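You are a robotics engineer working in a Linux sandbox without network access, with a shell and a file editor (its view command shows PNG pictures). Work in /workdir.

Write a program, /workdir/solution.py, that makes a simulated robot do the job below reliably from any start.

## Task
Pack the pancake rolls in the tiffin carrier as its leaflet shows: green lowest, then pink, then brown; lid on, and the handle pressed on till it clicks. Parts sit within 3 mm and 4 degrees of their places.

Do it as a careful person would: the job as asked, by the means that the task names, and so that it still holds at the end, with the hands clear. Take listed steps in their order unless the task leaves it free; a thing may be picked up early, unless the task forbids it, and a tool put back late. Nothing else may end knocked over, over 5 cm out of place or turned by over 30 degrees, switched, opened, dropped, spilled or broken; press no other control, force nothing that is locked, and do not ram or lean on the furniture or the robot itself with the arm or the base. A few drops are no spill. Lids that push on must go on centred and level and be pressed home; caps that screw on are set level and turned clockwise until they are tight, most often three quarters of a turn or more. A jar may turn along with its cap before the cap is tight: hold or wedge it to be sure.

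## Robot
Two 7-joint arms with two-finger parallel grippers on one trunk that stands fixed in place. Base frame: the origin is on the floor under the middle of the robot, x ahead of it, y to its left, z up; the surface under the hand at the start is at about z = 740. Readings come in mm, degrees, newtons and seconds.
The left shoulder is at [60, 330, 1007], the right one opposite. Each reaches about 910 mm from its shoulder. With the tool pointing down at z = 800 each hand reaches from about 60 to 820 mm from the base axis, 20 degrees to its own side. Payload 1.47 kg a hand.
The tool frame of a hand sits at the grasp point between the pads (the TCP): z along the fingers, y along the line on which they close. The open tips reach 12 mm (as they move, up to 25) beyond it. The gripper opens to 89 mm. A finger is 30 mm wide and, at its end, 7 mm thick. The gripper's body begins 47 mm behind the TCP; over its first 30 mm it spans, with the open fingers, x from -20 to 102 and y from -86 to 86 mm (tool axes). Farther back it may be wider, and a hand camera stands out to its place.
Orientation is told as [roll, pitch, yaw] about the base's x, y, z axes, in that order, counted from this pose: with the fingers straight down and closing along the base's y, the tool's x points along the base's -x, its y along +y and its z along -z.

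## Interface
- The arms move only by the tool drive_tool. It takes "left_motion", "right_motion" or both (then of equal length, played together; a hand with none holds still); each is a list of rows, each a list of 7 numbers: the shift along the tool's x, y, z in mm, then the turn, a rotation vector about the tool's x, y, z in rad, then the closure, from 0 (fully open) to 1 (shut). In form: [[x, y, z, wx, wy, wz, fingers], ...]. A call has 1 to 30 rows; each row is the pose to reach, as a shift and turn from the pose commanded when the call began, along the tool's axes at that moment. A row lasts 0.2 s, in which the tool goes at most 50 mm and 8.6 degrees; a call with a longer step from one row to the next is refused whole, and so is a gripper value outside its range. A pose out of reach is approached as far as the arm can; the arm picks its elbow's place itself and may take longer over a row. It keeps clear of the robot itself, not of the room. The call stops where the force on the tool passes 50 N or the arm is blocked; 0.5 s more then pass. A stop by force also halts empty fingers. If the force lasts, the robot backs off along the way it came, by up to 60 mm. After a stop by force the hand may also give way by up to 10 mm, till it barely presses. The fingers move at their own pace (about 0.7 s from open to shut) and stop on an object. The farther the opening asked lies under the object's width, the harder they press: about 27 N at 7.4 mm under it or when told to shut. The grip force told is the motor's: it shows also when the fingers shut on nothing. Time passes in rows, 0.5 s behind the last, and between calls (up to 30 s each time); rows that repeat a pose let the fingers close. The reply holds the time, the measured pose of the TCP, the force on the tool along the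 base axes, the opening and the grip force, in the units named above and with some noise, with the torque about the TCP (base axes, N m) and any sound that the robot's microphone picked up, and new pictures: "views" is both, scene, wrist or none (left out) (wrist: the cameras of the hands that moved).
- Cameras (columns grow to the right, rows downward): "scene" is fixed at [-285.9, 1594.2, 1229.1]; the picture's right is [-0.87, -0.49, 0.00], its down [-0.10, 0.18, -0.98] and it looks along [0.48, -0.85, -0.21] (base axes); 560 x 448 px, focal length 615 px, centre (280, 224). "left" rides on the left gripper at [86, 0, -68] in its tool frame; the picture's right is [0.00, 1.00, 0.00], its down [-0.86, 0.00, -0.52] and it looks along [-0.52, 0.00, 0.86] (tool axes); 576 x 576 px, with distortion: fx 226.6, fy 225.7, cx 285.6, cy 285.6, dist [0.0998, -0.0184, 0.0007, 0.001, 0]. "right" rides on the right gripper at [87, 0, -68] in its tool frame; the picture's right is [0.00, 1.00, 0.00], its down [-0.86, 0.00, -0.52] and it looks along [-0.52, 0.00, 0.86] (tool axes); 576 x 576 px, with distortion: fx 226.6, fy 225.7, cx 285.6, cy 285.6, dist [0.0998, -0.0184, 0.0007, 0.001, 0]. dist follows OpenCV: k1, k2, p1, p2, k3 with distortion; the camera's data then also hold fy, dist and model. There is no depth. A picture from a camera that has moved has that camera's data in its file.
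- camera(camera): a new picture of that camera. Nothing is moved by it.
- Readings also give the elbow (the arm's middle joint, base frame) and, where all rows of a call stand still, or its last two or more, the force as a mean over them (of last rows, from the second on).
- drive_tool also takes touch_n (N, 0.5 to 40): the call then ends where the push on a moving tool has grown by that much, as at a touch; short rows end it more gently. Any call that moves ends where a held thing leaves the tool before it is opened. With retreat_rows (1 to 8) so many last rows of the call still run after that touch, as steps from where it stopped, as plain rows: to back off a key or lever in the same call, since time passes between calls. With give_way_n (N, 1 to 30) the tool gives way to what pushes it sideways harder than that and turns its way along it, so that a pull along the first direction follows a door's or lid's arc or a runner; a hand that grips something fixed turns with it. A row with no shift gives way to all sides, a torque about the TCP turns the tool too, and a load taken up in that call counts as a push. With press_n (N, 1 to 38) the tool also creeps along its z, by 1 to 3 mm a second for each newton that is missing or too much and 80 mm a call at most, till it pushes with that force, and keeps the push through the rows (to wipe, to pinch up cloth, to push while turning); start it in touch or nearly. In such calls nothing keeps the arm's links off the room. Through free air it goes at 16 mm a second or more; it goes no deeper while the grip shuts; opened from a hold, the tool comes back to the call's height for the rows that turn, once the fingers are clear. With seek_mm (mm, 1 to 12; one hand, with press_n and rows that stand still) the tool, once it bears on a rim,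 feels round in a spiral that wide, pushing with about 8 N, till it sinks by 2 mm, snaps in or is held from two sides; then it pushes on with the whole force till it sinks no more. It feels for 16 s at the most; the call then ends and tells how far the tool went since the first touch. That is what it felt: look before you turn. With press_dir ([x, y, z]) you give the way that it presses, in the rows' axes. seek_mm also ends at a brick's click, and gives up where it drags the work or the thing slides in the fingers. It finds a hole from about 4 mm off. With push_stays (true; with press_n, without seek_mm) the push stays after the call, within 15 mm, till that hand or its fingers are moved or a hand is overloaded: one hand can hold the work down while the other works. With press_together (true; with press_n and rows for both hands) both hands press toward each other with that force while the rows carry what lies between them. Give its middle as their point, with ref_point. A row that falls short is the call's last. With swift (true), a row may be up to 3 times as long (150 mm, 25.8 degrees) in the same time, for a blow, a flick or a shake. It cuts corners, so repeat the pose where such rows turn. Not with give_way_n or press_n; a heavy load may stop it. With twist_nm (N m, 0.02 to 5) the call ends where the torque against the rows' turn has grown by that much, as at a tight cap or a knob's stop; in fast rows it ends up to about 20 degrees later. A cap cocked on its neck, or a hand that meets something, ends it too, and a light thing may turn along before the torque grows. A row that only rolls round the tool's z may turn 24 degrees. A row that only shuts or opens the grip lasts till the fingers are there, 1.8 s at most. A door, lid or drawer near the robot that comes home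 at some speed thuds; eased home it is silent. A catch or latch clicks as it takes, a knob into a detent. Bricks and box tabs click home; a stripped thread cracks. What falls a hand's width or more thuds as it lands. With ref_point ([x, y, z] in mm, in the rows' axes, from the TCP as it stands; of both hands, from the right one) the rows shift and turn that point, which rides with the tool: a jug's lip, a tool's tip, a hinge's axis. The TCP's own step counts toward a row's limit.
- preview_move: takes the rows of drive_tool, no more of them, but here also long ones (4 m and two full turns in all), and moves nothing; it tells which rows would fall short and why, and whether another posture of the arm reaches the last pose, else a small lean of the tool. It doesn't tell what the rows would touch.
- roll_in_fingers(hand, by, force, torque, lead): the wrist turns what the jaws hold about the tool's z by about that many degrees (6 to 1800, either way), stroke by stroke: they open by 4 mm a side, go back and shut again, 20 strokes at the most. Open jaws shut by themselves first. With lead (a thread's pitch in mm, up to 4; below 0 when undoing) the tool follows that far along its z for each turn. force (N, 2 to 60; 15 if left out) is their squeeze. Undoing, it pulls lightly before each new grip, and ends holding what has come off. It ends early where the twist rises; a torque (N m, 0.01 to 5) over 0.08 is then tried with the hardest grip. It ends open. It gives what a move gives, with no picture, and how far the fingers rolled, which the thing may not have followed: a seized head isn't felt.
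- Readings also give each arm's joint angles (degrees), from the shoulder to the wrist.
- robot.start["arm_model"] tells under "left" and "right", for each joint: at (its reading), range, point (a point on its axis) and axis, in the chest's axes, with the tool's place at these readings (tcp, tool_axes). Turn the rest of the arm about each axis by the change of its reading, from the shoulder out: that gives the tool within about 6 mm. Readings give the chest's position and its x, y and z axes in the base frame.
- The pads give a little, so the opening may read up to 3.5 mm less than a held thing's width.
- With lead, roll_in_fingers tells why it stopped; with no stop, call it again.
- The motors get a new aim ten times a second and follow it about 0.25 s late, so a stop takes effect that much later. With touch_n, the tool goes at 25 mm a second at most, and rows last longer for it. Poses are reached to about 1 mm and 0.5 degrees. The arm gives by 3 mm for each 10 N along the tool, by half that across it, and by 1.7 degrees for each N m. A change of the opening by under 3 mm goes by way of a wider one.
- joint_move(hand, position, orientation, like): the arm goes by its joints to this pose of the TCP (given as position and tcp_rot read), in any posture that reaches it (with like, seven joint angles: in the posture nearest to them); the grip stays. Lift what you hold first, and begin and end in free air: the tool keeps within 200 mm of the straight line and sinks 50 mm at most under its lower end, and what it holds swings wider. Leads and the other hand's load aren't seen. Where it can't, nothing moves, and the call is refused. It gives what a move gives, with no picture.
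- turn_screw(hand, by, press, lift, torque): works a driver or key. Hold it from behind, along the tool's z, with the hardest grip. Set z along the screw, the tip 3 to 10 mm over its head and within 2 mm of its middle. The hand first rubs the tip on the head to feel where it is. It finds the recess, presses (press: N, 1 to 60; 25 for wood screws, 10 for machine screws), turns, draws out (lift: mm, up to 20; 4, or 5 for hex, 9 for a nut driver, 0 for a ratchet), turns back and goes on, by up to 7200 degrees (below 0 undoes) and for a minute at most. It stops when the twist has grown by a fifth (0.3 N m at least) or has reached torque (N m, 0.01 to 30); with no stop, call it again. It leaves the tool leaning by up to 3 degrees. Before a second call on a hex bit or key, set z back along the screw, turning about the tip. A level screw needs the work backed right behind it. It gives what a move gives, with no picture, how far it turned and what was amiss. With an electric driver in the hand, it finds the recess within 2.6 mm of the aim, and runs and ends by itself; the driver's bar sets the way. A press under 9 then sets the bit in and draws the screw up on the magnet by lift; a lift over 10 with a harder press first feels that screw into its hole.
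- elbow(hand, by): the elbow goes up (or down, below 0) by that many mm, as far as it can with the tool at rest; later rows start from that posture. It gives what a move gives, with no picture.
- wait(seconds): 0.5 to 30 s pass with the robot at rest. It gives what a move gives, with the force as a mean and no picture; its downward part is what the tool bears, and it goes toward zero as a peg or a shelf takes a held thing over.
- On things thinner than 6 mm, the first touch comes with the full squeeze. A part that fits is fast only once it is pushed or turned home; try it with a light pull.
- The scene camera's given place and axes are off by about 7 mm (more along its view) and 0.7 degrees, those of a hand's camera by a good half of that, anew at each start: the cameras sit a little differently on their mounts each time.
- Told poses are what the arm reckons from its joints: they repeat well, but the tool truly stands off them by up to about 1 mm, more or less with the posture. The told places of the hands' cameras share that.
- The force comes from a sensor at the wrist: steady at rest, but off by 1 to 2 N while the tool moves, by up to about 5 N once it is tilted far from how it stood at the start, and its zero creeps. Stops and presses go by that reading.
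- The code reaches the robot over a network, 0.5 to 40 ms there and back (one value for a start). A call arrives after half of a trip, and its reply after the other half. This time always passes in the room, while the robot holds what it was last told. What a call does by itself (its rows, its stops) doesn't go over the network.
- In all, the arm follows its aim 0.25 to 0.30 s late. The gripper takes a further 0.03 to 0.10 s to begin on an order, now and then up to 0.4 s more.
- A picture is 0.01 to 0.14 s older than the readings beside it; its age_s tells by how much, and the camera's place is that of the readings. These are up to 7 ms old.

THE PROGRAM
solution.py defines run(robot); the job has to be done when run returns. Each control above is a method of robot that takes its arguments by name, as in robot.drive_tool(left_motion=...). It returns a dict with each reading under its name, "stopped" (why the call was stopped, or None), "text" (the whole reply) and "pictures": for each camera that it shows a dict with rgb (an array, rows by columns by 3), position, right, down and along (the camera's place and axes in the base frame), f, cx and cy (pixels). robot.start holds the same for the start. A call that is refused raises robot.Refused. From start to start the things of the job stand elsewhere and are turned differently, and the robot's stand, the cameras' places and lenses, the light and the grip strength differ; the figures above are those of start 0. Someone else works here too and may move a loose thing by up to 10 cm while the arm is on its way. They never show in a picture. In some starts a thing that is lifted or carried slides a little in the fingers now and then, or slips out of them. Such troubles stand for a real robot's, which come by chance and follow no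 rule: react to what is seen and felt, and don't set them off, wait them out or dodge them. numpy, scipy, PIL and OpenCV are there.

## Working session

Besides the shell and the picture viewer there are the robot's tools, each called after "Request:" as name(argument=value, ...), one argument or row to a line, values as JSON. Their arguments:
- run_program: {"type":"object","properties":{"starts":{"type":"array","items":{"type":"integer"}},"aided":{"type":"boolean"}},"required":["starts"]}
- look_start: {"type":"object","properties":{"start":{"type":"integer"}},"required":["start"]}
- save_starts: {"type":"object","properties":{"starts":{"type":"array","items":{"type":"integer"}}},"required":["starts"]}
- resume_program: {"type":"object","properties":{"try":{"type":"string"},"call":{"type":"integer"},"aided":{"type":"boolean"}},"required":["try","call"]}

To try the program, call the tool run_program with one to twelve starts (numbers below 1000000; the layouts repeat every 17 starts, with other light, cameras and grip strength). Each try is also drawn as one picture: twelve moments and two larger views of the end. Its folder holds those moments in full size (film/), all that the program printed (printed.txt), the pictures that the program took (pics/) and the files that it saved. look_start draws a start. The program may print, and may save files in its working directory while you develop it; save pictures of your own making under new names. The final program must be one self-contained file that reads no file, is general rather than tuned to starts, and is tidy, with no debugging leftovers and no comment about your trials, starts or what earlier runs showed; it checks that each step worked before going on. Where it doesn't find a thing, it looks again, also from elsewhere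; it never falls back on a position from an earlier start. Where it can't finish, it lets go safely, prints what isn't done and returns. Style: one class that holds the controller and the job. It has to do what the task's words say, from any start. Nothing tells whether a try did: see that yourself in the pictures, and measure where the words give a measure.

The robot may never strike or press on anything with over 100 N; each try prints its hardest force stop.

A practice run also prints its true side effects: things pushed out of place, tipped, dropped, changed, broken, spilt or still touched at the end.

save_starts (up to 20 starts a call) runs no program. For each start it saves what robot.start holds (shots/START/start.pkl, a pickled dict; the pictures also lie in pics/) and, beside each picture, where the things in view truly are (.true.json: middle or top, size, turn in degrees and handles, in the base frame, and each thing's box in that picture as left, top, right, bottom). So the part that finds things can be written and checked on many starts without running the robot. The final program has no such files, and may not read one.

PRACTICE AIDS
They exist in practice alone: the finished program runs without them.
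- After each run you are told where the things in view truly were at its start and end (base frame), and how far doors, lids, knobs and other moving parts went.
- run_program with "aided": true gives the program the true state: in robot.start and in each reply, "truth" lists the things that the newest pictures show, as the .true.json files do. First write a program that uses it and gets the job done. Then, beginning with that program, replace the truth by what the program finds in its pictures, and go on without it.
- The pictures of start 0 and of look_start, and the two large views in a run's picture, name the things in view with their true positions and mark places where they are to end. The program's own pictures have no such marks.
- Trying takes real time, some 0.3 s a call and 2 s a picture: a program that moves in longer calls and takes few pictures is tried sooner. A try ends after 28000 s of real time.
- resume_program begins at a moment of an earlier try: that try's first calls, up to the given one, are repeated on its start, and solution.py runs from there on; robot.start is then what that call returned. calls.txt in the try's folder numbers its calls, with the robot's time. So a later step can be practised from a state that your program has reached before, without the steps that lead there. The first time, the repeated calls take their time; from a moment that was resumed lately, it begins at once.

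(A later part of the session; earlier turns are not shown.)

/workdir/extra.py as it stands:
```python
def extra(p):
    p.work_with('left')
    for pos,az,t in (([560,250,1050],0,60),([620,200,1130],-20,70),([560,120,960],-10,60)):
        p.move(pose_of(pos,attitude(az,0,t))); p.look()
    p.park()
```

```bash
cd /workdir && cat src/40_look.py src/50_find.py
```

```text
    # ---------------------------------------------------------------- looking

    def look(self):
        """A picture from the working hand, with a mask of the pixels that the hand leaves free."""
        picture = self.robot.camera(camera=self.hand)["pictures"][self.hand]
        axes = np.array([picture["right"], picture["down"], picture["along"]], float).T
        told = pose_of(picture["position"], Rotation.from_matrix(axes).as_matrix())
        lens = np.array([[picture["f"], 0, picture["cx"]], [0, picture.get("fy", picture["f"]), picture["cy"]],
                         [0, 0, 1]])
        view = SimpleNamespace(hand=self.hand, rgb=np.asarray(picture["rgb"], np.float32), told=told, lens=lens,
                               distortion=np.array(picture.get("dist", np.zeros(5)), float), tool=self.tool,
                               opening=round(self.state[f"{self.hand}_grip_width"]))
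        self.place_camera(view)
        return view

    def place_camera(self, view):
        view.camera = view.told @ self.mount[view.hand]
        hidden = np.zeros(view.rgb.shape[:2], np.uint8)
        for piece in hand_shape(view.opening).fingers:
            cv2.fillConvexPoly(hidden, cv2.convexHull(project(view, apply(view.tool, piece)).astype(np.int32)), 1)
        hidden[int(project(view, apply(view.tool, [28, 0, -48]))[1]):] = 1
        view.free = 1 - cv2.dilate(hidden, np.ones((9, 9), np.uint8)).astype(np.float32)

    def calibrate(self):
        """Turns the hand about its camera to learn how that sits on its mount. Gives the pictures taken."""
        side, views = SIDE[self.hand], []
        for x, y, azimuth, lean, tilt in ((540, 220, -100, 0, 22), (580, 220, -30, 0, 3), (560, 200, 0, 0, 28),
                                          (585, 180, 0, 22, 22), (535, 180, 80, 0, 25), (530, 215, 10, -20, 20)):
            axes = attitude(azimuth * side, lean * side, tilt)
            self.move(pose_of([x, y * side, TABLE_Z + 345] - axes @ CAMERA_IN_TOOL, axes))
            views.append(self.look())
        lines, seen = self.track_corners(views[2], views)

        def misses(mount):
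            cameras = np.array([view.told @ nudge(mount) for view in views])
            eyes, along = cameras[:, :3, 3], np.einsum("vij,vpj->vpi", cameras[:, :3, :3], lines)
            across = (np.eye(3) - along[..., None] * along[..., None, :]) * seen[..., None, None]
            points = np.linalg.solve(across.sum(0), np.einsum("vpij,vj->pi", across, eyes)[..., None])[..., 0]
            errors = (unit(points - eyes[:, None]) - along)[seen] * views[0].lens[0, 0]
            return np.r_[errors.ravel(), mount / [40, 40, 40, 4, 4, 4]]

        mount = np.zeros(6)
        for scale in (1.0, 0.2):
            mount = least_squares(misses, mount, loss="cauchy", f_scale=scale).x
        self.mount[self.hand] = nudge(mount)
        for view in views:
            self.place_camera(view)
        return views

    @staticmethod
    def track_corners(first, views):
        """Sight lines of the first view's corners in all views, and where they were really found."""
        def texture(rgb):
            grey = np.log(blur(rgb.mean(axis=2), 0.8) + 15)
            return np.clip(128 + 220 * (grey - blur(grey, 5)), 0, 255).astype(np.uint8)

        def inner(free):
            return cv2.erode((free > 0.99).astype(np.uint8), np.ones((31, 31), np.uint8), borderValue=0)

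        level, shape, template = TABLE_Z + 20, first.free.shape, texture(first.rgb)
        corners = cv2.goodFeaturesToTrack(template, 250, 0.02, 8, mask=inner(first.free), blockSize=7)
        if corners is None:
            raise RuntimeError("a hand camera shows nothing")
        ground = on_level(first, np.indices(shape)[::-1].transpose(1, 2, 0), level).reshape(*shape, 3)
        lines, seen = [], []
        for view in views:
            pixels = project(view, ground)
            warped = texture(sample(view.rgb, pixels))
            there, found, _ = cv2.calcOpticalFlowPyrLK(template, warped, corners, None, winSize=(15, 15), maxLevel=2)
            back, _, _ = cv2.calcOpticalFlowPyrLK(warped, template, there, None, winSize=(15, 15), maxLevel=2)
            seen.append((found[:, 0] > 0) & (norm(back - corners, axis=2)[:, 0] < 0.3)
                        & (sample(inner(sample(view.free, pixels)), there[:, 0]) > 0))
            lines.append(sight_lines(view, project(view, on_level(first, there, level))))
        keep = np.sum(seen, axis=0) >= 4
        return np.array(lines)[:, keep], np.array(seen)[:, keep]


    # ---------------------------------------------------------------- finding parts

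    @staticmethod
    def tints(rgb):
        logs = np.log(rgb + 6)
        return np.stack([logs[..., 0] - logs[..., 1], logs[..., 2] - logs[..., 1], np.log(rgb.mean(axis=-1) + 6)], -1)

    def learn_table_colour(self, views):
        tints = np.vstack([self.tints(blur(view.rgb, 1.5))[view.free > 0] for view in views])
        greenish = (tints[:, 0] < -0.1) & (tints[:, 0] > -0.45) & (tints[:, 1] > -0.35)
        self.table_colour[self.hand] = np.median(tints[greenish], axis=0)

    def likeness(self, rgb, colour, hand):
        """From 0 to 1, how well pixels of a hand's camera match a named colour."""
        tints, (low, high) = self.tints(rgb) - self.table_colour[hand], np.array(COLOURS[colour], np.float32).T
        inside = np.minimum(tints - low, high - tints) / np.float32([0.1, 0.16, 0.4])
        return np.clip(0.5 + inside.min(axis=-1), 0, 1)

    @staticmethod
    def outline(thing, view, spacing=2.5):
        """Points, tangents, normals and colours of a part's edges in a view."""
        pieces = []
        for points, colour, thickness in PARTS[thing.kind].outlines:
            points, tangents, normals = silhouette(apply(thing.pose, points), view.camera[:3, 3], spacing)
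            pieces.append((points + thickness * normals, tangents, normals, np.full(len(points), colour)))
        return [np.concatenate(column) for column in zip(*pieces)]

    def visible(self, points, view, thing):
        """Which points of a part show in a view, past the hand, the part itself and the other parts."""
        shown = sample(view.free, project(view, points)) > 0.99
        way = view.camera[:3, 3] - points
        steps = np.minimum(np.r_[4:70:2.0, 70:260:3.0], norm(way, axis=1)[:, None])
        probes = points[:, None] + unit(way)[:, None] * steps[..., None]
        screens = [thing] * (thing.kind not in LAYERS) + self.others(thing, self.load)
        if self.load and self.load is not thing:
            screens.append(SimpleNamespace(kind=self.load.kind, pose=view.tool @ self.in_hand))
        for other in screens:
            near = shown[:, None] & (norm(probes - other.pose[:3, 3], axis=2) < PARTS[other.kind].radius)
            if near.any():
                near[near] = distance_to(other, probes[near]) < (-0.7 if other is thing else 0.5)
                shown &= ~near.any(axis=1)
        return shown

    def share_visible(self, thing, view):
        return self.visible(self.outline(thing, view, 8)[0], view, thing).mean()

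    def edge_profiles(self, view, points, tangents, normals, colours, reach):
        """Edge strength across an outline, in half pixels to either side, and the size of a pixel there."""
        centres = project(view, points)
        along = unit(project(view, points + 0.1 * tangents) - centres)
        outward = (project(view, points + 0.1 * normals) - centres) * 10
        outward -= along * (outward * along).sum(axis=1, keepdims=True)
        steps = np.arange(-2 * reach - 5, 2 * reach + 6) / 2
        lines = centres[:, None] + unit(outward)[:, None] * steps[:, None]
        rgb = sum(sample(view.rgb, lines + along[:, None] * shift) for shift in (-2, -1, 0, 1, 2)) / 5
        rgb = (rgb[:, :-2] + rgb[:, 1:-1] + rgb[:, 2:]) / 3
        inner, outer = rgb[:, :-8], rgb[:, 8:]
        strength = norm(rgb[:, 5:-3] - rgb[:, 3:-5], axis=2) / (rgb.mean(axis=(1, 2))[:, None] + 25)
        for colour in set(colours) - {""}:
            rows = colours == colour
            if colour in COLOURS:
                fall = self.likeness(inner[rows], colour, view.hand) - self.likeness(outer[rows], colour, view.hand)
                strength[rows] *= np.clip(2 * fall, 0, 1)
            else:
                strength[rows] *= (inner[rows].sum(axis=2) < outer[rows].sum(axis=2)) == (colour == "dark")
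        strength *= sample(view.free, lines[:, 5:-5]) > 0.5
        return strength, 1 / np.maximum(norm(outward, axis=1), 1e-3)

    def match_edges(self, thing, view, reach):
        """For each visible outline point: how it moves with the part, and its edge's distance and strength."""
        edges = self.outline(thing, view)
        shown = self.visible(edges[0], view, thing)
        if not shown.any():
            return np.zeros((0, 6)), np.zeros(0), np.zeros(0)
        points, tangents, normals, colours = (column[shown] for column in edges)
        strength, pixel = self.edge_profiles(view, points, tangents, normals, colours, reach)
        before, here, after = strength[:, :-2], strength[:, 1:-1], strength[:, 2:]
        offsets = (np.arange(1 - 2 * reach, 2 * reach)
                   + ((after - before) / np.maximum(4 * here - 2 * (after + before), 1e-6)).clip(-1, 1)) / 2
        peaks = (here > before) * (here >= after) * here ** 2 / (here ** 2 + 0.07 ** 2)
        best = np.arange(len(points)), (peaks * np.exp(-(offsets / reach) ** 2)).argmax(axis=1)
        local, facing = apply(inv(thing.pose), points), normals @ thing.pose[:3, :3]
        return np.c_[facing, np.radians(np.cross(local, facing))] / pixel[:, None], offsets[best], peaks[best]

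    def fit(self, thing, views, freedom=RESTING, searches=SEARCH):
        """Moves a part's pose onto the edges that the views show. Gives the share of its outline that is found.

        The freedom is how far off the pose may be, along and about the part's own axes.
        """
        prior, change, stiffness = thing.pose, np.zeros(6), 4 / np.square(freedom)
        fewest, found = 0.2 * len(self.outline(thing, views[0])[0]), 0.0
        for reach in searches:
            rows, misses, weights = map(np.concatenate, zip(*(self.match_edges(thing, view, reach) for view in views)))
            step = np.zeros(6)
            for scale in (reach, reach / 2, reach / 4, reach / 4):
                trust = weights / (1 + ((misses - rows @ step) / scale) ** 2) ** 2
                step = np.linalg.solve(rows.T * trust @ rows + np.diag(stiffness),
                                       rows.T @ (trust * misses) - stiffness * change)
            change += step
            thing.pose = prior @ nudge(change)
            found = weights @ (abs(misses - rows @ step) < 1.3) / max(len(rows), fewest)
        return found

    def confirm(self, thing, views, freedom=RESTING, searches=SEARCH, enough=0.45):
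        """How well the views show a part about where it is believed to be, or zero. Its pose is refined."""
        believed, results = thing.pose, []
        for reaches in (searches, (4, 3, 2, 2)):
            thing.pose = believed
            results.append((self.fit(thing, views, freedom, reaches), thing.pose))
            if results[-1][0] > 0.72:
                break
        found, pose = max(results, key=lambda result: result[0])
        thing.pose = pose if found > enough else believed
        return found if found > enough else 0.0

    def best_turn(self, thing, views):
        """Turns a round part so that its lugs or posts lie on the strongest edges."""
        def score(pose):
            total = 0.0
            for view in views:
                edges = self.outline(SimpleNamespace(kind=thing.kind, pose=pose), view)
                outer = norm(apply(inv(pose), edges[0])[:, :2], axis=1) > 74
                strength = self.edge_profiles(view, *(column[outer] for column in edges), 2)[0].max(axis=1)
                total += np.sum(strength / (strength + 0.1))
            return total

        thing.pose = max((thing.pose @ pose_of(yaw=yaw) for yaw in range(-90, 90, 2)), key=score)

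    def from_above(self, views, colour, level):
        """A map of how well each place at a height matches a colour; zero where no view shows it."""
        ground, total, seen = MAP + level * UP, 0, 0
        for view in views:
            pixels = project(view, ground)
            weight = sample(view.free, pixels) * (300 / norm(ground - view.camera[:3, 3], axis=2)) ** 4
            total = total + weight * sample(self.likeness(blur(view.rgb, 0.8), colour, view.hand), pixels)
            seen = seen + weight
        return (total / np.maximum(seen, 0.02)).astype(np.float32)

    def find_table(self, views):
        """Finds the table, and its far right corner, by which the walls and the shelf are placed."""
        table = self.from_above(views, "table", TABLE_Z)
        rows, columns = (np.flatnonzero(table.sum(axis=axis) * MAP_STEP > 200) for axis in (1, 0))
        self.on_table[rows[0]:rows[-1], columns[0]:columns[-1]] = True
        self.corner = MAP[rows[-1], columns[0]] + TABLE_Z * UP

    def floor_under(self, place):
        """The height of the table or the tray at a place."""
        trays = [thing for thing in self.others() if "tray" in thing.kind]
        return TABLE_Z + TRAY_FLOOR * any(distance_to(thing, np.r_[place[:2], TABLE_Z]) < 0 for thing in trays)

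    def candidates(self, kind, views, floor=None):
        """Poses at which the views show a part's patch of colour, the likeliest first."""
        colour, height, size = PARTS[kind].patch
        match = self.from_above(views, colour, (floor or TABLE_Z + 2) + height) * self.on_table
        for thing in self.others():
            if colour == "grey" == PARTS[thing.kind].patch[0] and thing.kind != kind:
                match *= distance_to(thing, MAP + (TABLE_Z + 2) * UP) > 2
        half = int(norm(size) / 2 / MAP_STEP) + 8
        offsets = (np.indices((2 * half + 1,) * 2).transpose(1, 2, 0) - half) * MAP_STEP
        yaws = np.arange(-180, 0, min(10.0, 900 / size[0])) if len(size) == 2 else [0.0]
        scores, poses = [], []
        for yaw in yaws:
            local = abs(offsets @ pose_of(yaw=yaw)[:2, :2]) if len(size) == 2 else norm(offsets, axis=2)[..., None]
            beyond = (local - np.array(size) / 2).max(axis=2)
            inside, around = beyond < 0, (beyond > 2) & (beyond < 12)
            scores.append(cv2.filter2D(match, -1, inside / inside.sum() - around / around.sum()))
        score, turn = np.max(scores, axis=0), np.argmax(scores, axis=0)
        score *= MAP[..., 0] < self.corner[0] - 80
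        while score.max() > 0.15 and len(poses) < PARTS[kind].count + 6:
            at = np.unravel_index(score.argmax(), score.shape)
            place = MAP[at] + (floor or self.floor_under(MAP[at])) * UP
            poses.append(pose_of(place, yaw=yaws[turn[at]]) @ PARTS[kind].stance)
            score[norm(MAP - MAP[at], axis=2) < np.clip(0.6 * size[0], 30, 60)] = 0
        return poses

    def identify(self, thing, poses, views, freedom=RESTING):
        """Takes the pose that the part's outline bears out best and that no twin has. Tells whether there is one."""
        def taken(pose):
            return any(distance_to(twin, pose[:3, 3]) < 4 for twin in self.others(thing) if twin.kind == thing.kind)

        def hidden(view):
            core = apply(thing.pose, block((-20, 0, 20), [0], [0]))
            return self.share_visible(thing, view) < 0.25 or (
                thing.kind in LAYERS and not self.visible(core, view, thing).any())

        chosen, most = None, 0.0
        for pose in itertools.filterfalse(taken, poses):
            thing.pose = pose
            best = sorted(views, key=lambda view: -self.share_visible(thing, view) / gap(view.camera, pose)[0])[:3]
            if hidden(best[0]):
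                continue
            if thing.kind in ("frame", "tin") and self.fit(thing, best, freedom) > 0.2:
                self.best_turn(thing, best)
            found = self.confirm(thing, best, freedom, enough=0.5)
            if found > most + 0.1 and not taken(thing.pose):
                chosen, most = thing.pose, found
            if most > 0.7:
                break
        thing.pose = chosen
        return chosen is not None
```

```bash
cd /workdir && cat src/60_watch.py src/80_job.py
```

```text
    # ---------------------------------------------------------------- keeping track of parts

    def survey(self):
        """Calibrates both cameras and finds every part."""
        for self.hand in SIDE:
            self.unwind()
        views = []
        for hand in ("right", "left"):
            self.work_with(hand)
            views += self.calibrate()
            self.learn_table_colour([view for view in views if view.hand == hand])
        self.find_table(views)
        for kind in PARTS:
            poses = self.candidates(kind, views)
            for thing in self.of_kind(kind):
                self.identify(thing, poses, views)

    def look_at(self, points, height=170.0, axes=None, unlike=None):
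        """Takes a picture from the handiest pose over the posts that shows the points past the fingers."""
        middle = points.mean(axis=0)
        now = self.coordinates(pose_of(middle, self.tool[:3, :3] if axes is None else axes))
        ahead = bearing(middle - SHOULDER[self.hand])
        turns = [now[3:], *block((now[3], ahead - 50, ahead, ahead + 50), [0], (0, 20, 35, 50))]
        offsets = block(range(-150, 151, 30), range(-150, 151, 30), [height])
        if unlike:
            offsets = offsets[norm((middle + offsets - unlike.camera[:3, 3])[:, :2], axis=1) > 100]
        options = sorted(itertools.product(turns, offsets),
                         key=lambda option: norm(option[0] - now[3:]) * (3 if self.load else 1) + norm(option[1][:2]))
        best, most = None, -1.0
        for turn, offset in options:
            axes = attitude(*turn)
            tool = pose_of(middle + offset - axes @ CAMERA_IN_TOOL, axes)
            tool = shifted(tool, max(8 - self.headroom(tool), 0) * UP)
            x, y, z = (sight := apply(inv(tool), points) - CAMERA_IN_TOOL).T
            shown = (x < 0.2 * z) & (x > -0.95 * z) & (abs(y) < 0.9 * np.hypot(x, z))
            if self.load and shown.mean() > most + 0.08:
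                probes = CAMERA_IN_TOOL + unit(sight)[:, None] * np.arange(30, 180, 3)[:, None]
                shown &= distance_to(SimpleNamespace(kind=self.load.kind, pose=self.in_hand), probes).min(axis=1) > 3
            if shown.mean() > most + 0.08 and self.strain(tool, self.hand) < 0.8 and self.free_room([tool]) > 15:
                best, most = tool, shown.mean()
                if most > 0.92:
                    break
        if best is None:
            raise RuntimeError("the camera cannot be brought there")
        self.travel(best)
        return self.look()

    def whereabouts(self, thing, last_seen, views):
        """Poses at which a lost part may be. It may also have fallen onto the carrier."""
        top = self.stack[-1]
        if thing is top:
            return self.candidates(thing.kind, views, TABLE_Z if last_seen is None else last_seen[2, 3])
        poses = self.candidates(thing.kind, views)
        if self.frame.pose is not None and (top.kind == "tin" or thing.kind == "tin"):
            floor = (self.seats(thing.kind)[0] @ inv(PARTS[thing.kind].stance))[2, 3]
            poses = [pose for pose in self.candidates(thing.kind, views, floor) if self.in_carrier(pose)] + poses
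        return poses

    @staticmethod
    def fallen(kind, poses, view):
        """Poses of a fallen part that have its patch on the same lines of sight as the given ones."""
        eye, patch = view.camera[:3, 3], PARTS[kind].patch[1] * UP
        for pose, fall in itertools.product(poses, PARTS[kind].falls):
            seen, lying = apply(pose, patch) - eye, apply(pose @ fall, patch) - eye
            yield shifted(pose @ fall, seen * lying[2] / seen[2] - lying)

    def spot(self, thing, place, last_seen):
        """Looks for a part around a place, and gives two views of it if it is there."""
        views, stacked = [self.look_at(place + ring(140, 0, 24), height=340)], among(thing, self.stack)
        poses = self.whereabouts(thing, last_seen, views)
        falls = [] if stacked else self.fallen(thing.kind, poses[:4], views[0])
        if self.identify(thing, poses, views) or self.identify(thing, falls, views, FALLEN):
            with suppress(RuntimeError):
                views.append(self.look_at(apply(thing.pose, PARTS[thing.kind].corners), unlike=views[0]))
            freedom = RESTING if stacked else ROLLED if thing.kind in LAYERS else FALLEN
            if self.confirm(thing, views, freedom, WIDE_SEARCH, enough=0.35):
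                self.settle(thing)
                return views
        thing.pose = None
        return None

    def search(self, thing):
        """Looks for a part that is not where it was believed to be: near there first, then all over the table."""
        places = [] if thing.pose is None else [np.r_[thing.pose[:2, 3], TABLE_Z]]
        places += sorted(block((430, 680), (-330, -100, 130, 400), [TABLE_Z]),
                         key=lambda place: norm(place - (places or [self.tool[:3, 3]])[0]))
        last_seen, thing.pose = thing.pose, None
        for place in places:
            with suppress(RuntimeError):
                if not self.load and place[1] * SIDE[self.hand] < -300:
                    self.work_with(OTHER[self.hand])
                if views := self.spot(thing, place, last_seen):
                    return views
        raise LookupError(f"the {thing.kind} is nowhere to be seen")

    def take_stock(self):
        """Looks for each part of the job whose place is not known."""
        for thing in self.things:
            if thing.pose is None and (thing is self.frame or PARTS[thing.kind].openings):
                self.search(thing)

    def settle(self, thing):
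        """Puts a part that was measured to lie about flat on the table or a tray exactly so."""
        rest = self.floor_under(thing.pose[:3, 3]) + PARTS[thing.kind].stance[2, 3]
        if max(abs(thing.pose[2, 3] - rest), np.radians(tilt_of(thing.pose)) * PARTS[thing.kind].radius) < 2.5:
            thing.pose = pose_of(np.r_[thing.pose[:2, 3], rest], yaw=yaw_of(thing.pose))

    def still_there(self, thing, view):
        """False if a view ought to show a part and does not."""
        believed = thing.pose
        there = self.share_visible(thing, view) < 0.3 or self.confirm(thing, [view], enough=0.25)
        there, thing.pose = there and gap(believed, thing.pose)[0] < 8, believed
        return there

    def missing_near(self, thing, view):
        """The loose parts around a part that a view shows to have gone."""
        return [other for other in self.others(thing) if PARTS[other.kind].openings
                and not self.in_carrier(other.pose) and gap(other.pose, thing.pose)[0] < 230
                and self.share_visible(other, view) > 0.6 and not self.still_there(other, view)]

    def follow_carrier(self, views):
        """Refines the carrier's pose by its top part and its posts, and tells whether the views show it there."""
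        top, before = self.stack[-1], self.stack[-1].pose
        if not self.confirm(top, views, freedom=(4, 4, 1, 0.3, 0.3, 3)):
            return False
        top.pose = upright(top.pose)
        if top is not self.unchecked:
            for thing in self.stack[:-1] + self.packed_rolls:
                thing.pose = top.pose @ inv(upright(before)) @ thing.pose
        if top.kind in ("tin", "lid"):
            self.fit(self.frame, views, (0.2, 0.2, 0.2, 0.02, 0.02, 0.3), (5, 3, 2, 2))
        return True

    def locate_carrier(self, axes=None):
        """Gives views from where the carrier shows well. If it has been moved, it is found anew."""
        top, before = self.stack[-1], self.stack[-1].pose
        height = PARTS[top.kind].skin[:, 2].max() if top is not self.frame else 0
        views = [self.look_at(apply(before, ring(85, height, 24)), axes=axes)]
        if self.follow_carrier(views):
            return views
        carrier = [(thing, inv(before) @ thing.pose) for thing in self.others(self.load) if self.in_carrier(thing.pose)]
        for thing, _ in carrier:
            thing.pose = before if thing is top else None
        found = before
        try:
            views = self.search(top)
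            found = pose_of(top.pose[:3, 3], yaw=yaw_of(before) + wrap(yaw_of(top.pose) - yaw_of(before), 180))
        finally:
            for thing, relative in carrier:
                thing.pose = found @ relative
        if top.kind == "lid":
            self.best_turn(self.frame, views)
        raise RuntimeError("the carrier has been moved")

    def holds(self, thing, force=0.25):
        """Whether the fingers press on something as wide as a part. A light force is read several times."""
        forces = [self.reading("grip_force")]
        while len(forces) < 4 and np.mean(forces) < force + 0.5:
            self.drive([self.tool])
            forces.append(self.reading("grip_force"))
        return abs(self.reading("grip_width") - PARTS[thing.kind].openings[2]) < 3.5 and np.mean(forces) > force

    def check_load(self, view):
        """Measures how the load sits in the fingers. If it has left them, it is looked for."""
        load, held = self.load, self.holds(self.load)
        freedom = PINCHED if load.kind in LAYERS else LOOSE
        if self.confirm(load, [view], freedom, (24, 16, 10, 6, 4, 3, 2), enough=0.3 if held else 0.45):
            self.in_hand = inv(view.tool) @ load.pose
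        elif not held:
            self.load = None
            self.search(load)
            if load.kind in ("tin", "lid") and self.in_carrier(load.pose):
                self.stack.append(load)
                self.unchecked = load
            raise RuntimeError(f"the {load.kind} has left the hand")

    # ---------------------------------------------------------------- the job

    def loose(self, kind):
        """The parts of a kind that are not packed yet."""
        return [thing for thing in self.of_kind(kind) if not among(thing, self.stack + self.packed_rolls)]

    def move_aside(self, thing):
        """Takes a part to lay it on a free spot, where it is out of the way and easier to take."""
        cost, hand, grip = self.best_grip(thing, self.free_seats(thing), cramped=True)
        if cost == np.inf:
            raise LookupError(f"no hand can take the {thing.kind}")
        self.pick_up(thing, hand, grip, self.put_aside)

    def fetch(self, thing, plan, errand):
        """Picks a part up as planned. Where no grip would get it to its seat, it is laid elsewhere first."""
        cost, hand, grip = plan
        if cost < np.inf:
            self.pick_up(thing, hand, grip, errand)
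        else:
            self.move_aside(thing)

    def hemmed_in(self):
        """A loose part that would be hard to take once all the tins are stacked beside it, if there is one."""
        def ease(thing):
            return min(awkward + self.taking(thing, hand, grip) for hand in SIDE for grip, awkward in grips(thing.kind))

        near = [thing for thing in self.others() if thing.kind in (*LAYERS, "handle")
                and not self.in_carrier(thing.pose) and gap(thing.pose, self.frame.pose)[0] < 220]
        self.things += [SimpleNamespace(kind="tin", pose=shifted(self.frame.pose, (BASE_HEIGHT + TIN_HEIGHT * level) * UP))
                        for level in range(3)]
        hard = next((thing for thing in near if ease(thing) > 4), None)
        del self.things[-3:]
        return hard

    def misfit(self, thing, seats):
        """How far a part is off the nearest of the seats, as a share of what the task allows."""
        seat = min(seats, key=lambda seat: gap(thing.pose, seat)[1])
        angle = tilt_of(thing.pose) if thing.kind == "lid" else gap(thing.pose, seat)[1]
        return max(norm((thing.pose - seat)[:2, 3]) / 3, angle / 4)

    def add_part(self, kind):
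        """Tells whether a tin, the lid or the handle is seen to be on. If not, one is fetched."""
        self.locate_carrier()
        if self.unchecked:
            thing, self.unchecked = self.stack.pop(), None
            if kind == "handle" or self.misfit(thing, self.seats(kind)) < 1.1:
                self.stack.append(thing)
                return True
        thing = min(self.loose(kind), key=lambda thing: (
            not self.in_carrier(thing.pose), tilt_of(thing.pose) < 5, norm(thing.pose[:2, 3])))
        if kind == "tin" and (neighbour := self.hemmed_in()):
            self.move_aside(neighbour)
        else:
            errand = {"tin": self.thread_tin, "lid": self.set_lid, "handle": self.press_handle}[kind]
            self.fetch(thing, self.best_grip(thing, self.seats(kind)), errand)
        return False

    def bedded(self, colour):
        """Looks into the top tin, and gives the rolls that lie there, each with its misfit and its nearest bed."""
        views, found = self.locate_carrier(), []
        for roll in [roll for roll in self.loose(colour) if self.in_carrier(roll.pose)]:
            seen = self.confirm(roll, views)
            misfit, bed = min((self.misfit(roll, self.seats(colour, bed)), bed) for bed in BEDS)
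            if seen and misfit < 2.5:
                found.append((roll, misfit, bed))
            else:
                self.search(roll)
        return found

    def add_rolls(self, colour):
        """Tells whether three rolls are seen to lie right in the top tin. If not, one is eased or fetched."""
        right = {}
        for roll, misfit, bed in self.bedded(colour):
            if misfit > 0.7 and self.eased.count((colour, bed)) < 4:
                self.eased.append((colour, bed))
                self.ease_roll(roll, bed)
                return False
            if misfit < 1:
                right[bed] = roll
        beds = [bed for bed in BEDS if bed not in right]
        rolls = [roll for roll in self.loose(colour) if not among(roll, right.values())]
        if not beds:
            self.packed_rolls += right.values()
        elif 0 in right:
            self.move_aside(right[0])
        else:
            plans = {(index, bed): self.best_grip(roll, self.seats(colour, bed))
                     for index, roll in enumerate(rolls) for bed in beds}
            first = min(itertools.permutations(range(len(rolls))), key=lambda order: (
                not self.in_carrier(rolls[order[0]].pose), sum(min(plans[pair][0], 30) for pair in zip(order, beds))))[0]
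            self.fetch(rolls[first], plans[first, beds[0]], partial(self.lay_roll, beds[0]))
        return not beds

    def complete(self, kind):
        """Works at one step of the leaflet till it is seen to be done."""
        step, rounds = (self.add_rolls, 24) if kind in LAYERS else (self.add_part, 16)
        for _ in range(rounds):
            try:
                self.take_stock()
                if self.load:
                    self.errand()
                elif step(kind):
                    return
            except (RuntimeError, self.robot.Refused) as mishap:
                print(f"Once more: {mishap}.")
        raise LookupError("too many attempts went wrong")

    def withdraw(self):
        """Sets down what the hand still holds, on a free spot or else right where it is, and clears the hand."""
        troubles = (RuntimeError, LookupError, self.robot.Refused)
        with suppress(*troubles):
            if self.load:
                self.put_aside()
        with suppress(*troubles):
            if self.load:
                self.lower(shifted(self.load.pose, (TABLE_Z - self.load.pose[2, 3]) * UP), beyond=0, force=2)
                self.let_go(self.load.pose)
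            self.park()

    def pack(self):
        steps = [kind for colour in LAYERS for kind in ("tin", colour)] + ["lid", "handle"]
        try:
            self.survey()
            while steps:
                self.complete(steps[0])
                steps.pop(0)
            print("The carrier is packed.")
        except (RuntimeError, LookupError, self.robot.Refused) as reason:
            print(f"Not done: {', '.join(steps)} ({reason}).")
        self.withdraw()


def run(robot):
    TiffinPacker(robot).pack()
```

```bash
cd /workdir && cat src/70_handle.py; cat dev.py resume.py ed.py
```

```text
    # ---------------------------------------------------------------- choosing grips

    def seats(self, kind, bed=0):
        """The poses in which a part sits right on the top of the carrier."""
        top = self.stack[-1].pose
        if kind in LAYERS:
            return [top @ pose_of([BED_PITCH * bed, 0, TIN_FLOOR + ROLL_MIDDLE], yaw=yaw) for yaw in (90, -90)]
        if kind == "lid":
            return [top @ pose_of((TIN_HEIGHT - LID_PLUG) * UP, yaw=yaw) for yaw in range(0, 360, 45)]
        height = POST_HEIGHT - SOCKET_DEPTH if kind == "handle" else BASE_HEIGHT + TIN_HEIGHT * (len(self.stack) - 1)
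        return [upright(self.frame.pose) @ pose_of(height * UP, yaw=yaw) for yaw in (0, 180)]

    def way_down(self, kind, seat):
        """A part's pose before it goes down to its seat, and where it is let go."""
        inward = (self.stack[-1].pose[:3, 3] - seat[:3, 3]) * [1, 1, 0]
        if not self.in_carrier(seat):
            return shifted(seat, 50 * UP), shifted(seat, 2 * UP)
        if kind in LAYERS:
            return shifted(seat, 50 * UP + 0.28 * inward), shifted(seat, 10 * UP + 0.043 * inward)
        return shifted(seat, (self.frame.pose[2, 3] + POST_HEIGHT + 14 - seat[2, 3]) * UP), seat

    def difficulty(self, hand, tools, opening, thing, room_wanted):
        """How tight and how strained it is for a hand to pass these poses; infinite if it cannot."""
        strain = max(self.strain(tool, hand) for tool in tools)
        if strain > 1:
            return np.inf
        points = self.hand_points(tools, hand, opening)
        points[:, 2] += (self.floor_under(tools[0][:3, 3]) + 5 - points[:, 2]).clip(0, 8)
        room = self.room_for(points, thing)
        return np.inf if room < 0.1 else strain ** 2 + 4 * np.exp(-room / room_wanted)

    def taking(self, thing, hand, grip):
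        """The difficulty of taking a part. It grows with each earlier attempt of the same sort."""
        tool = thing.pose @ grip
        tools = [tool, backed_off(tool, 20), backed_off(tool, HOVER), shifted(tool, HOVER * UP)]
        repeats = sum(norm((tool - tried)[:3, 3]) < 25 and gap(tool, tried)[1] < 20 for tried in self.attempts[hand])
        return repeats + self.difficulty(hand, tools, self.opening_for(thing), thing, 2.0)

    def opening_for(self, thing):
        """How wide the fingers go round a part: only just wide enough where it lies in the carrier."""
        return PARTS[thing.kind].openings[3 if self.in_carrier(thing.pose) else 0]

    def in_carrier(self, pose):
        return norm((pose - self.frame.pose)[:2, 3]) < POST_RADIUS - 15

    def setting(self, thing, hand, grip, seats):
        """The difficulty of the easiest of the seats, and that seat's index."""
        costs = []
        for seat in seats:
            above, down = (pose @ grip for pose in self.way_down(thing.kind, seat))
            tools = [down, shifted(down, (above - down)[:3, 3] / 3), above]
            costs.append(self.difficulty(hand, tools, np.mean(PARTS[thing.kind].openings[2:]), thing, 1.5))
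        return min(costs), int(np.argmin(costs))

    def best_grip(self, thing, seats, cramped=False):
        """The cost, hand and grip of the easiest way to take a part to one of the seats."""
        ways = grips(thing.kind, cramped or self.in_carrier(thing.pose))
        takes = sorted(((awkward + self.taking(thing, hand, grip), hand, grip) for hand in SIDE for grip, awkward in ways),
                       key=lambda take: take[0])
        best = (np.inf, None, None)
        for cost, hand, grip in takes:
            if cost >= best[0]:
                break
            cost += self.setting(thing, hand, grip, seats)[0]
            if cost < best[0]:
                best = (cost, hand, grip)
        return best

    def free_seats(self, thing):
        """Poses on the roomiest spot of the table that both hands reach."""
        def room(place):
            points = place + np.vstack([ring(radius, 9, 24) for radius in (0, 35, 70, 105, 140)])
            return min(distance_to(other, points).clip(None, 25).mean() for other in self.others(thing))

        place = max(block(range(380, 561, 30), range(-180, 181, 30), [TABLE_Z]),
                    key=lambda place: room(place) - norm(place[:2] - [470, 0]) / 100)
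        return [pose_of(place, yaw=yaw_of(self.frame.pose) + yaw) @ PARTS[thing.kind].stance
                for yaw in (90, -90, 45, -45, 135, -135, 0, 180)]

    # ---------------------------------------------------------------- taking and setting down

    def pick_up(self, thing, hand, grip, errand):
        """Takes a part, after a last look at it from right above. The errand is what is to be done with it."""
        self.work_with(hand)
        self.opening[hand] = self.opening_for(thing)
        self.attempts[hand].append(thing.pose @ grip)
        self.travel(backed_off(thing.pose @ grip, HOVER))
        believed, above, view = thing.pose, self.tool, self.look()
        seen = self.confirm(thing, [view], searches=WIDE_SEARCH)
        missing = self.missing_near(thing, view) if seen else [thing]
        for other in missing:
            self.search(other)
        if missing or gap(believed, thing.pose)[0] > 10:
            raise RuntimeError(f"something has been moved at the {thing.kind}")
        self.settle(thing)
        tool = thing.pose @ grip
        if self.move(backed_off(tool, 35), tool, step=5, touch_n=3) and gap(self.tool, tool)[0] > 3:
            self.move(above)
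            raise RuntimeError(f"the fingers met something beside the {thing.kind}")
        if not self.close_on(thing):
            self.move(above)
            self.search(thing)
            raise RuntimeError(f"the fingers missed the {thing.kind}")
        self.load, self.in_hand, self.errand = thing, inv(grip), errand
        self.carry(self.way_down(thing.kind, thing.pose)[0], step=12)

    def close_on(self, thing):
        """Tells whether the fingers get hold of a part. A soft roll is pinched no narrower than it takes."""
        for narrower in (0, 0.1, 0.6, 1.2, 1.8) if thing.kind in LAYERS else (0,):
            self.set_opening(PARTS[thing.kind].openings[1] - narrower)
            if self.holds(thing, force=0.5):
                return True
            self.set_opening(self.opening_for(thing))
        return False

    def carry(self, *poses, **options):
        """Moves the load straight through poses of its own, and tells why it stopped short, if it did."""
        return self.move(*(pose @ inv(self.in_hand) for pose in poses), **options)

    def lower(self, pose, beyond, force):
        """Lowers the load to a pose and slowly a little beyond. Gives how far over the pose it comes to rest."""
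        if not self.carry(shifted(pose, 8 * UP), step=5, touch_n=4):
            self.carry(shifted(pose, -beyond * UP), step=1.5, touch_n=force)
        return self.load.pose[2, 3] - pose[2, 3]

    def let_go(self, seat):
        """Opens the fingers just enough, and draws them back along themselves."""
        load, self.load = self.load, None
        load.pose = seat
        self.set_opening(PARTS[load.kind].openings[3])
        self.move(backed_off(self.tool, 40), step=10)

    def seat_for_load(self, seats):
        cost, index = self.setting(self.load, self.hand, inv(self.in_hand), seats)
        return seats[index] if cost < np.inf else None

    def put_aside(self):
        """Sets the load down on a free spot of the table."""
        self.check_load(self.look())
        seats = self.free_seats(self.load)
        seat = next((seat for seat in seats if self.seat_for_load([seat]) is not None), None)
        if seat is None:
            raise RuntimeError(f"there is no room for the {self.load.kind}")
        self.travel(self.way_down(self.load.kind, seat)[0] @ inv(self.in_hand))
        self.lower(seat, beyond=0, force=2)
        self.let_go(seat)

    def bring_over(self, bed=0):
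        """Brings the load over its seat, looks at both once more, and gives the seat."""
        def chosen_seat():
            seat = self.seat_for_load(self.seats(kind, bed))
            if seat is None:
                self.errand = self.put_aside
                raise RuntimeError(f"the {kind} needs another grip")
            return seat

        kind = self.load.kind
        self.check_load(self.look())
        views = self.locate_carrier((chosen_seat() @ inv(self.in_hand))[:3, :3])
        planned = chosen_seat()
        self.travel(self.way_down(kind, planned)[0] @ inv(self.in_hand))
        view = self.look()
        self.check_load(view)
        if not (self.still_there(self.stack[-1], view) and self.follow_carrier([view, *views])):
            raise RuntimeError("the carrier has been moved")
        return min(self.seats(kind, bed), key=lambda seat: gap(seat, planned)[1])

    def leave_on_carrier(self, seat):
        self.unchecked = self.load
        self.stack.append(self.load)
        self.let_go(seat)

    def lay_roll(self, bed):
        seat = self.bring_over(bed)
        above, down = self.way_down(self.load.kind, seat)
        fingers = apply(down @ inv(self.in_hand), hand_shape(round(PARTS[self.load.kind].openings[3])).points)
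        fingers = fingers[fingers[:, 2] < seat[2, 3] + 11]
        sink = next((sink for sink in np.arange(9.5, 0, -0.5)
                     if distance_to(self.stack[-1], fingers - sink * UP).min(initial=9) > 0.4), 0)
        down = shifted(down, -sink * UP)
        if self.carry(above, down, step=4, touch_n=2) and gap(self.load.pose, down)[0] > 4:
            self.carry(above, step=10)
            raise RuntimeError("the roll met something on its way into the tin")
        self.let_go(seat)

    def ease_roll(self, roll, bed):
        """Rests the fingertips astride a roll that lies a little off its seat, and slides it there."""
        def cost(way):
            hand, (grip, awkward) = way
            tools = [backed_off(roll.pose @ grip, distance) for distance in (8, 25, HOVER)]
            return awkward + self.difficulty(hand, tools, ASTRIDE_OPENING, roll, 2.0)

        hand, (grip, _) = way = min(itertools.product(SIDE, grips(roll.kind)), key=cost)
        if cost(way) == np.inf:
            raise RuntimeError(f"no hand gets at the {roll.kind}")
        self.work_with(hand)
        self.opening[hand] = ASTRIDE_OPENING
        self.travel(backed_off(roll.pose @ grip, HOVER))
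        above, tool = self.tool, roll.pose @ grip
        if not self.still_there(roll, self.look()):
            raise RuntimeError("the carrier has been moved")
        seat = min(self.seats(roll.kind, bed), key=lambda seat: gap(seat, roll.pose)[1])
        slide = shifted(seat, (roll.pose - seat)[2, 3] * UP) @ inv(upright(roll.pose))
        if not self.move(backed_off(tool, 20), step=4, touch_n=2) and self.move(tool, step=0.5, touch_n=1.2):
            pressing = backed_off(self.tool, -0.8)
            self.move(pressing, slide @ pressing, step=0.6, touch_n=4)
        self.move(above, step=10)

    def thread_tin(self):
        """Lowers a tin with its lugs over the posts. Where a lug lands on a post, it tries beside that."""
        seat = self.bring_over()
        above = self.way_down("tin", seat)[0]
        tips = shifted(seat, (self.frame.pose[2, 3] + POST_HEIGHT - LUG_HEIGHT - seat[2, 3]) * UP)
        self.carry(above, step=5)
        for slide in (0, 1.5, -1.5, 3, -3):
            if self.lower(tips @ pose_of([slide, 0, 0]), beyond=14, force=3) < -11:
                break
            self.carry(shifted(self.load.pose, 8 * UP), step=5)
        if self.load.pose[2, 3] > tips[2, 3] - 11 or self.lower(seat @ pose_of([slide, 0, 0]), beyond=3, force=3) > 8:
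            self.carry(above, step=10, touch_n=8)
            raise RuntimeError("the tin did not go down the posts")
        self.leave_on_carrier(seat)

    def set_lid(self):
        seat = self.bring_over()
        above = self.way_down("lid", seat)[0]
        self.carry(above, step=5)
        if self.lower(seat, beyond=5, force=6) > 3:
            self.carry(above, step=10)
            raise RuntimeError("the lid did not go home")
        self.leave_on_carrier(seat)

    def press_handle(self):
        """Feels the handle's sockets onto the posts, presses till they click, and tries them with a light pull."""
        seat = self.bring_over()
        above = self.way_down("handle", seat)[0]
        self.sounds.clear()
        self.carry(above, step=5)
        if self.lower(shifted(seat, SOCKET_DEPTH * UP), beyond=8, force=3) > -4:
            self.drive([self.tool] * 5, press_n=8, press_dir=(-self.tool[2, :3]).tolist(), seek_mm=5)
        self.carry(shifted(self.load.pose, (seat[2, 3] - 8 - self.load.pose[2, 3]) * UP), step=1, touch_n=14)
        fast = self.carry(shifted(self.load.pose, 28 * UP), step=1, touch_n=3)
        if not fast or self.load.pose[2, 3] > seat[2, 3] + (5 if self.sounds else 1):
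            raise RuntimeError("the handle did not click")
        self.leave_on_carrier(seat)


# ---- development hooks
import pickle, time, traceback, builtins, os
np.set_printoptions(precision=1, suppress=True, linewidth=200)
_N={'carrier frame':'frame','enamel tin':'tin','enamel lid':'lid','carrier handle':'handle','green pancake roll':'green','pink pancake roll':'pink','brown pancake roll':'brown'}
_LOG=open('log.txt','w'); _REC=[]; _SUM=[]
def _log(*a): print(*a,file=_LOG,flush=True)
class _Robot:
    def __init__(s,r): s.r=r; s.start=r.start; s.Refused=r.Refused; s.n=0; s.truth=[]; s.ey=0; s.t=0
    def __getattr__(s,name):
        def call(**k):
            s.n+=1; d=getattr(s.r,name)(**k); s.t=d.get('time',s.t)
            if name=='camera': s.truth=d.get('truth') or []; return d
            h=k.get('hand') or ('left' if 'left_motion' in k else 'right'); s.ey=min(s.ey,d['right_elbow'][1]) if s.n>5 else 0
            ex=[l[:110] for l in d['text'].splitlines() if not l.startswith(('left_','right_','left joints','right joints','chest','time','truth'))]
            _log('     #%d t%.0f %s %s'%(s.n,s.t,name[:5],h[0]),len(k.get(h+'_motion',[])),{a:b for a,b in k.items() if 'motion' not in a and a!='hand'} or '',np.array(d[h+'_position']),np.array(d[h+'_tcp_rot']),'F',np.array(d[h+'_ft_force']),'w',d[h+'_grip_width'],d[h+'_grip_force'],'J',np.array(d[h+'_joint angles']).astype(int),ex or '')
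            return d
        return call
def _err(p,th):
    c=[t for t in p.robot.truth if _N.get(t['name'])==th.kind]
    if not c or th.pose is None: return ''
    mid=apply(th.pose,[0,0,{'tin':22.5,'lid':18,'handle':34.3,'frame':90}.get(th.kind,0)])
    t=min(c,key=lambda t:norm(t['centre']-mid))
    return 'err %s yaw %.1f tilt %.1f/%s'%(mid-t['centre'],0 if th.kind=='lid' else wrap(yaw_of(th.pose)-t['yaw'],180),tilt_of(th.pose),t['tilt'])
def _state(p):
    T=p.robot.truth; f=[t for t in T if t['name']=='carrier frame']
    if not f: return ''
    F=pose_of([*f[0]['centre'][:2],0],yaw=f[0]['yaw'])
    return 'frame %s %d '%(f[0]['centre'][:2],f[0]['yaw'])+' '.join('%s(%.1f,%.1f,%d|%d,%d)'%(_N[t['name']][:2],*apply(inv(F),t['centre']),0 if 'lid' in t['name'] else wrap(t['yaw']-f[0]['yaw'],90),t['tilt']) for t in sorted(T,key=lambda t:t['centre'][2]) if t['name'] in _N and t is not f[0] and norm(apply(inv(F),t['centre'])[:2])<75)
class Dev(TiffinPacker):
    def look(p):
        v=super().look(); v.n=p.robot.n
        _REC.append(dict(view=SimpleNamespace(**{k:x for k,x in vars(v).items() if k not in('rgb','free')}),truth=p.robot.truth,things=[(t.kind,t.pose) for t in p.things],load=next((i for i,t in enumerate(p.things) if t is p.load),None),mount=p.mount,colour=p.table_colour,corner=p.corner))
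        _log('   #%d LOOK'%v.n,_state(p)); return v
    def fit(p,th,views,*a,**k):
        b=th.pose; r=super().fit(th,views,*a,**k)
        if p.quiet is not None: p.quiet.append(float(r)); return r
        _log('   fit',th.kind,[v.n for v in views],'sup %.2f'%r,th.pose[:3,3],'%.1f'%yaw_of(th.pose),'moved %.1f %.1f'%gap(b,th.pose),_err(p,th) if views[0].n==_REC[-1]['view'].n else ''); return r
    def still_there(p,th,v):
        p.quiet=[]; r=super().still_there(th,v); q=p.quiet; p.quiet=None
        if q and (not r or max(q)<.5): _log('   still_there',th.kind,r,np.round(q,2).tolist())
        return r
    quiet=None
    def misfit(p,th,seats):
        r=super().misfit(th,seats)
        if r<5: _log('   misfit',th.kind,'%.2f'%r,apply(inv(p.stack[-1].pose),th.pose[:3,3]))
        return r
def _trace(name):
    f=getattr(TiffinPacker,name)
    def g(p,*a,**k):
        _log('>',name,*[getattr(x,'kind',x if isinstance(x,(str,int,float)) else '') for x in a],p.coordinates(a[0].pose@a[2]) if name=='pick_up' else '')
        try: return f(p,*a,**k)
        except Exception as e:
            if not hasattr(e,'seen'): e.seen=1; _log('!!',name,repr(e)); _SUM.append('#%d %s'%(p.robot.n,str(e)[:70]))
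            raise
    setattr(Dev,name,g)
for _n in 'survey complete add_part add_rolls pick_up search locate_carrier check_load put_aside lay_roll thread_tin set_lid press_handle let_go move_aside ease_roll'.split():
    if hasattr(TiffinPacker,_n): _trace(_n)
def run(robot):
    p=Dev(_Robot(robot)); t0=time.process_time()
    try:
        p.pack()
        if 'extra' in globals(): extra(p)
    except Exception: _log(traceback.format_exc()); print(traceback.format_exc()[-600:])
    p.robot.camera(camera='scene'); _log('END',_state(p),_SUM,'calls',p.robot.n,'pics',len(_REC),'t',p.robot.t,'cpu %.0f'%(time.process_time()-t0),'elbow',p.robot.ey)
    pickle.dump(_REC,open('rec.pkl','wb'))
"""resume.py RUN CALL [extra.py]: builds solution.py that restores the packer's beliefs at that look."""
from lab import *
import base64
run,n=sys.argv[1],int(sys.argv[2]); RV=runviews(run); r=RV[n][0]; last=RV[max(RV)][0]
st=pickle.load(open('shots/%d/start.pkl'%(int(run.split('start')[1])%17),'rb'))
S=dict(things=[None if q is None else q.tolist() for k,q in r['things']],load=r['load'],mount={h:m.tolist() for h,m in last['mount'].items()},colour={h:m.tolist() for h,m in last['colour'].items()},corner=last['corner'].tolist(),hand=r['view'].hand,start={k:st[k] for k in('arm_model','chest position')})
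code='''
_S=%r
def _restore(p):
    p.robot.start={**p.robot.start,**_S['start']}; p.state=p.robot.start; p.hand=_S['hand']; p.robot.n=%d
    p.mount={h:np.array(m) for h,m in _S['mount'].items()}; p.table_colour={h:np.float32(m) for h,m in _S['colour'].items()}; p.corner=np.array(_S['corner'])
    p.on_table=(MAP[...,0]<p.corner[0])&(MAP[...,0]>p.corner[0]-750)&(MAP[...,1]>p.corner[1])
    p.opening={h:p.state[h+'_grip_width'] for h in SIDE}
    for t,q in zip(p.things,_S['things']): t.pose=None if q is None else np.array(q)
    if _S['load'] is not None:
        p.load=p.things[_S['load']]; p.in_hand=inv(p.tool)@p.load.pose; p.opening[p.hand]=PARTS[p.load.kind].openings[1]
        p.errand={'tin':p.thread_tin,'lid':p.set_lid,'handle':p.press_handle}.get(p.load.kind,p.put_aside)
    ins=sorted([t for t in p.others(p.frame,p.load) if p.in_carrier(t.pose) and PARTS[t.kind].openings],key=lambda t:t.pose[2,3])
    p.stack+=[t for t in ins if t.kind not in LAYERS]; p.packed_rolls=[t for t in ins if t.kind in LAYERS and t.pose[2,3]<p.stack[-1].pose[2,3]]
    p.skip=[0,1,3,5,7,8][len(p.stack)-1]
    if 'before' in globals(): before(p)
_c=Dev.complete
def _complete(p,k):
    p.skip-=1
    if p.skip<0: _c(p,k)
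Dev.survey=_restore; Dev.complete=_complete
'''%(json.loads(json.dumps(S,default=lambda o:o.tolist())),n)
open('solution.py','w').write(''.join(open(f).read() for f in sorted(glob.glob('src/*.py'))+['dev.py'])+code+''.join(open(f).read() for f in sys.argv[3:]))
def sub(f,*pairs):
    import glob
    f=glob.glob(f'/workdir/src/{f}*')[0]; s=open(f).read()
    for a,b in zip(pairs[::2],pairs[1::2]):
        assert s.count(a)==1,(f,s.count(a),a)
        s=s.replace(a,b)
    open(f,'w').write(s)
def meth(f,name,new):
    import glob,re
    f=glob.glob(f'/workdir/src/{f}*')[0]; s=open(f).read()
    m=re.search(r'(    @\w+\n)?    def '+name+r'\(.*?(?=\n    def |\n    @|\n    # ---|\n\ndef |\Z)',s,re.S); assert m,name
    open(f,'w').write(s[:m.start()]+new.lstrip('\n')+s[m.end()+(0 if new else 1):])
```

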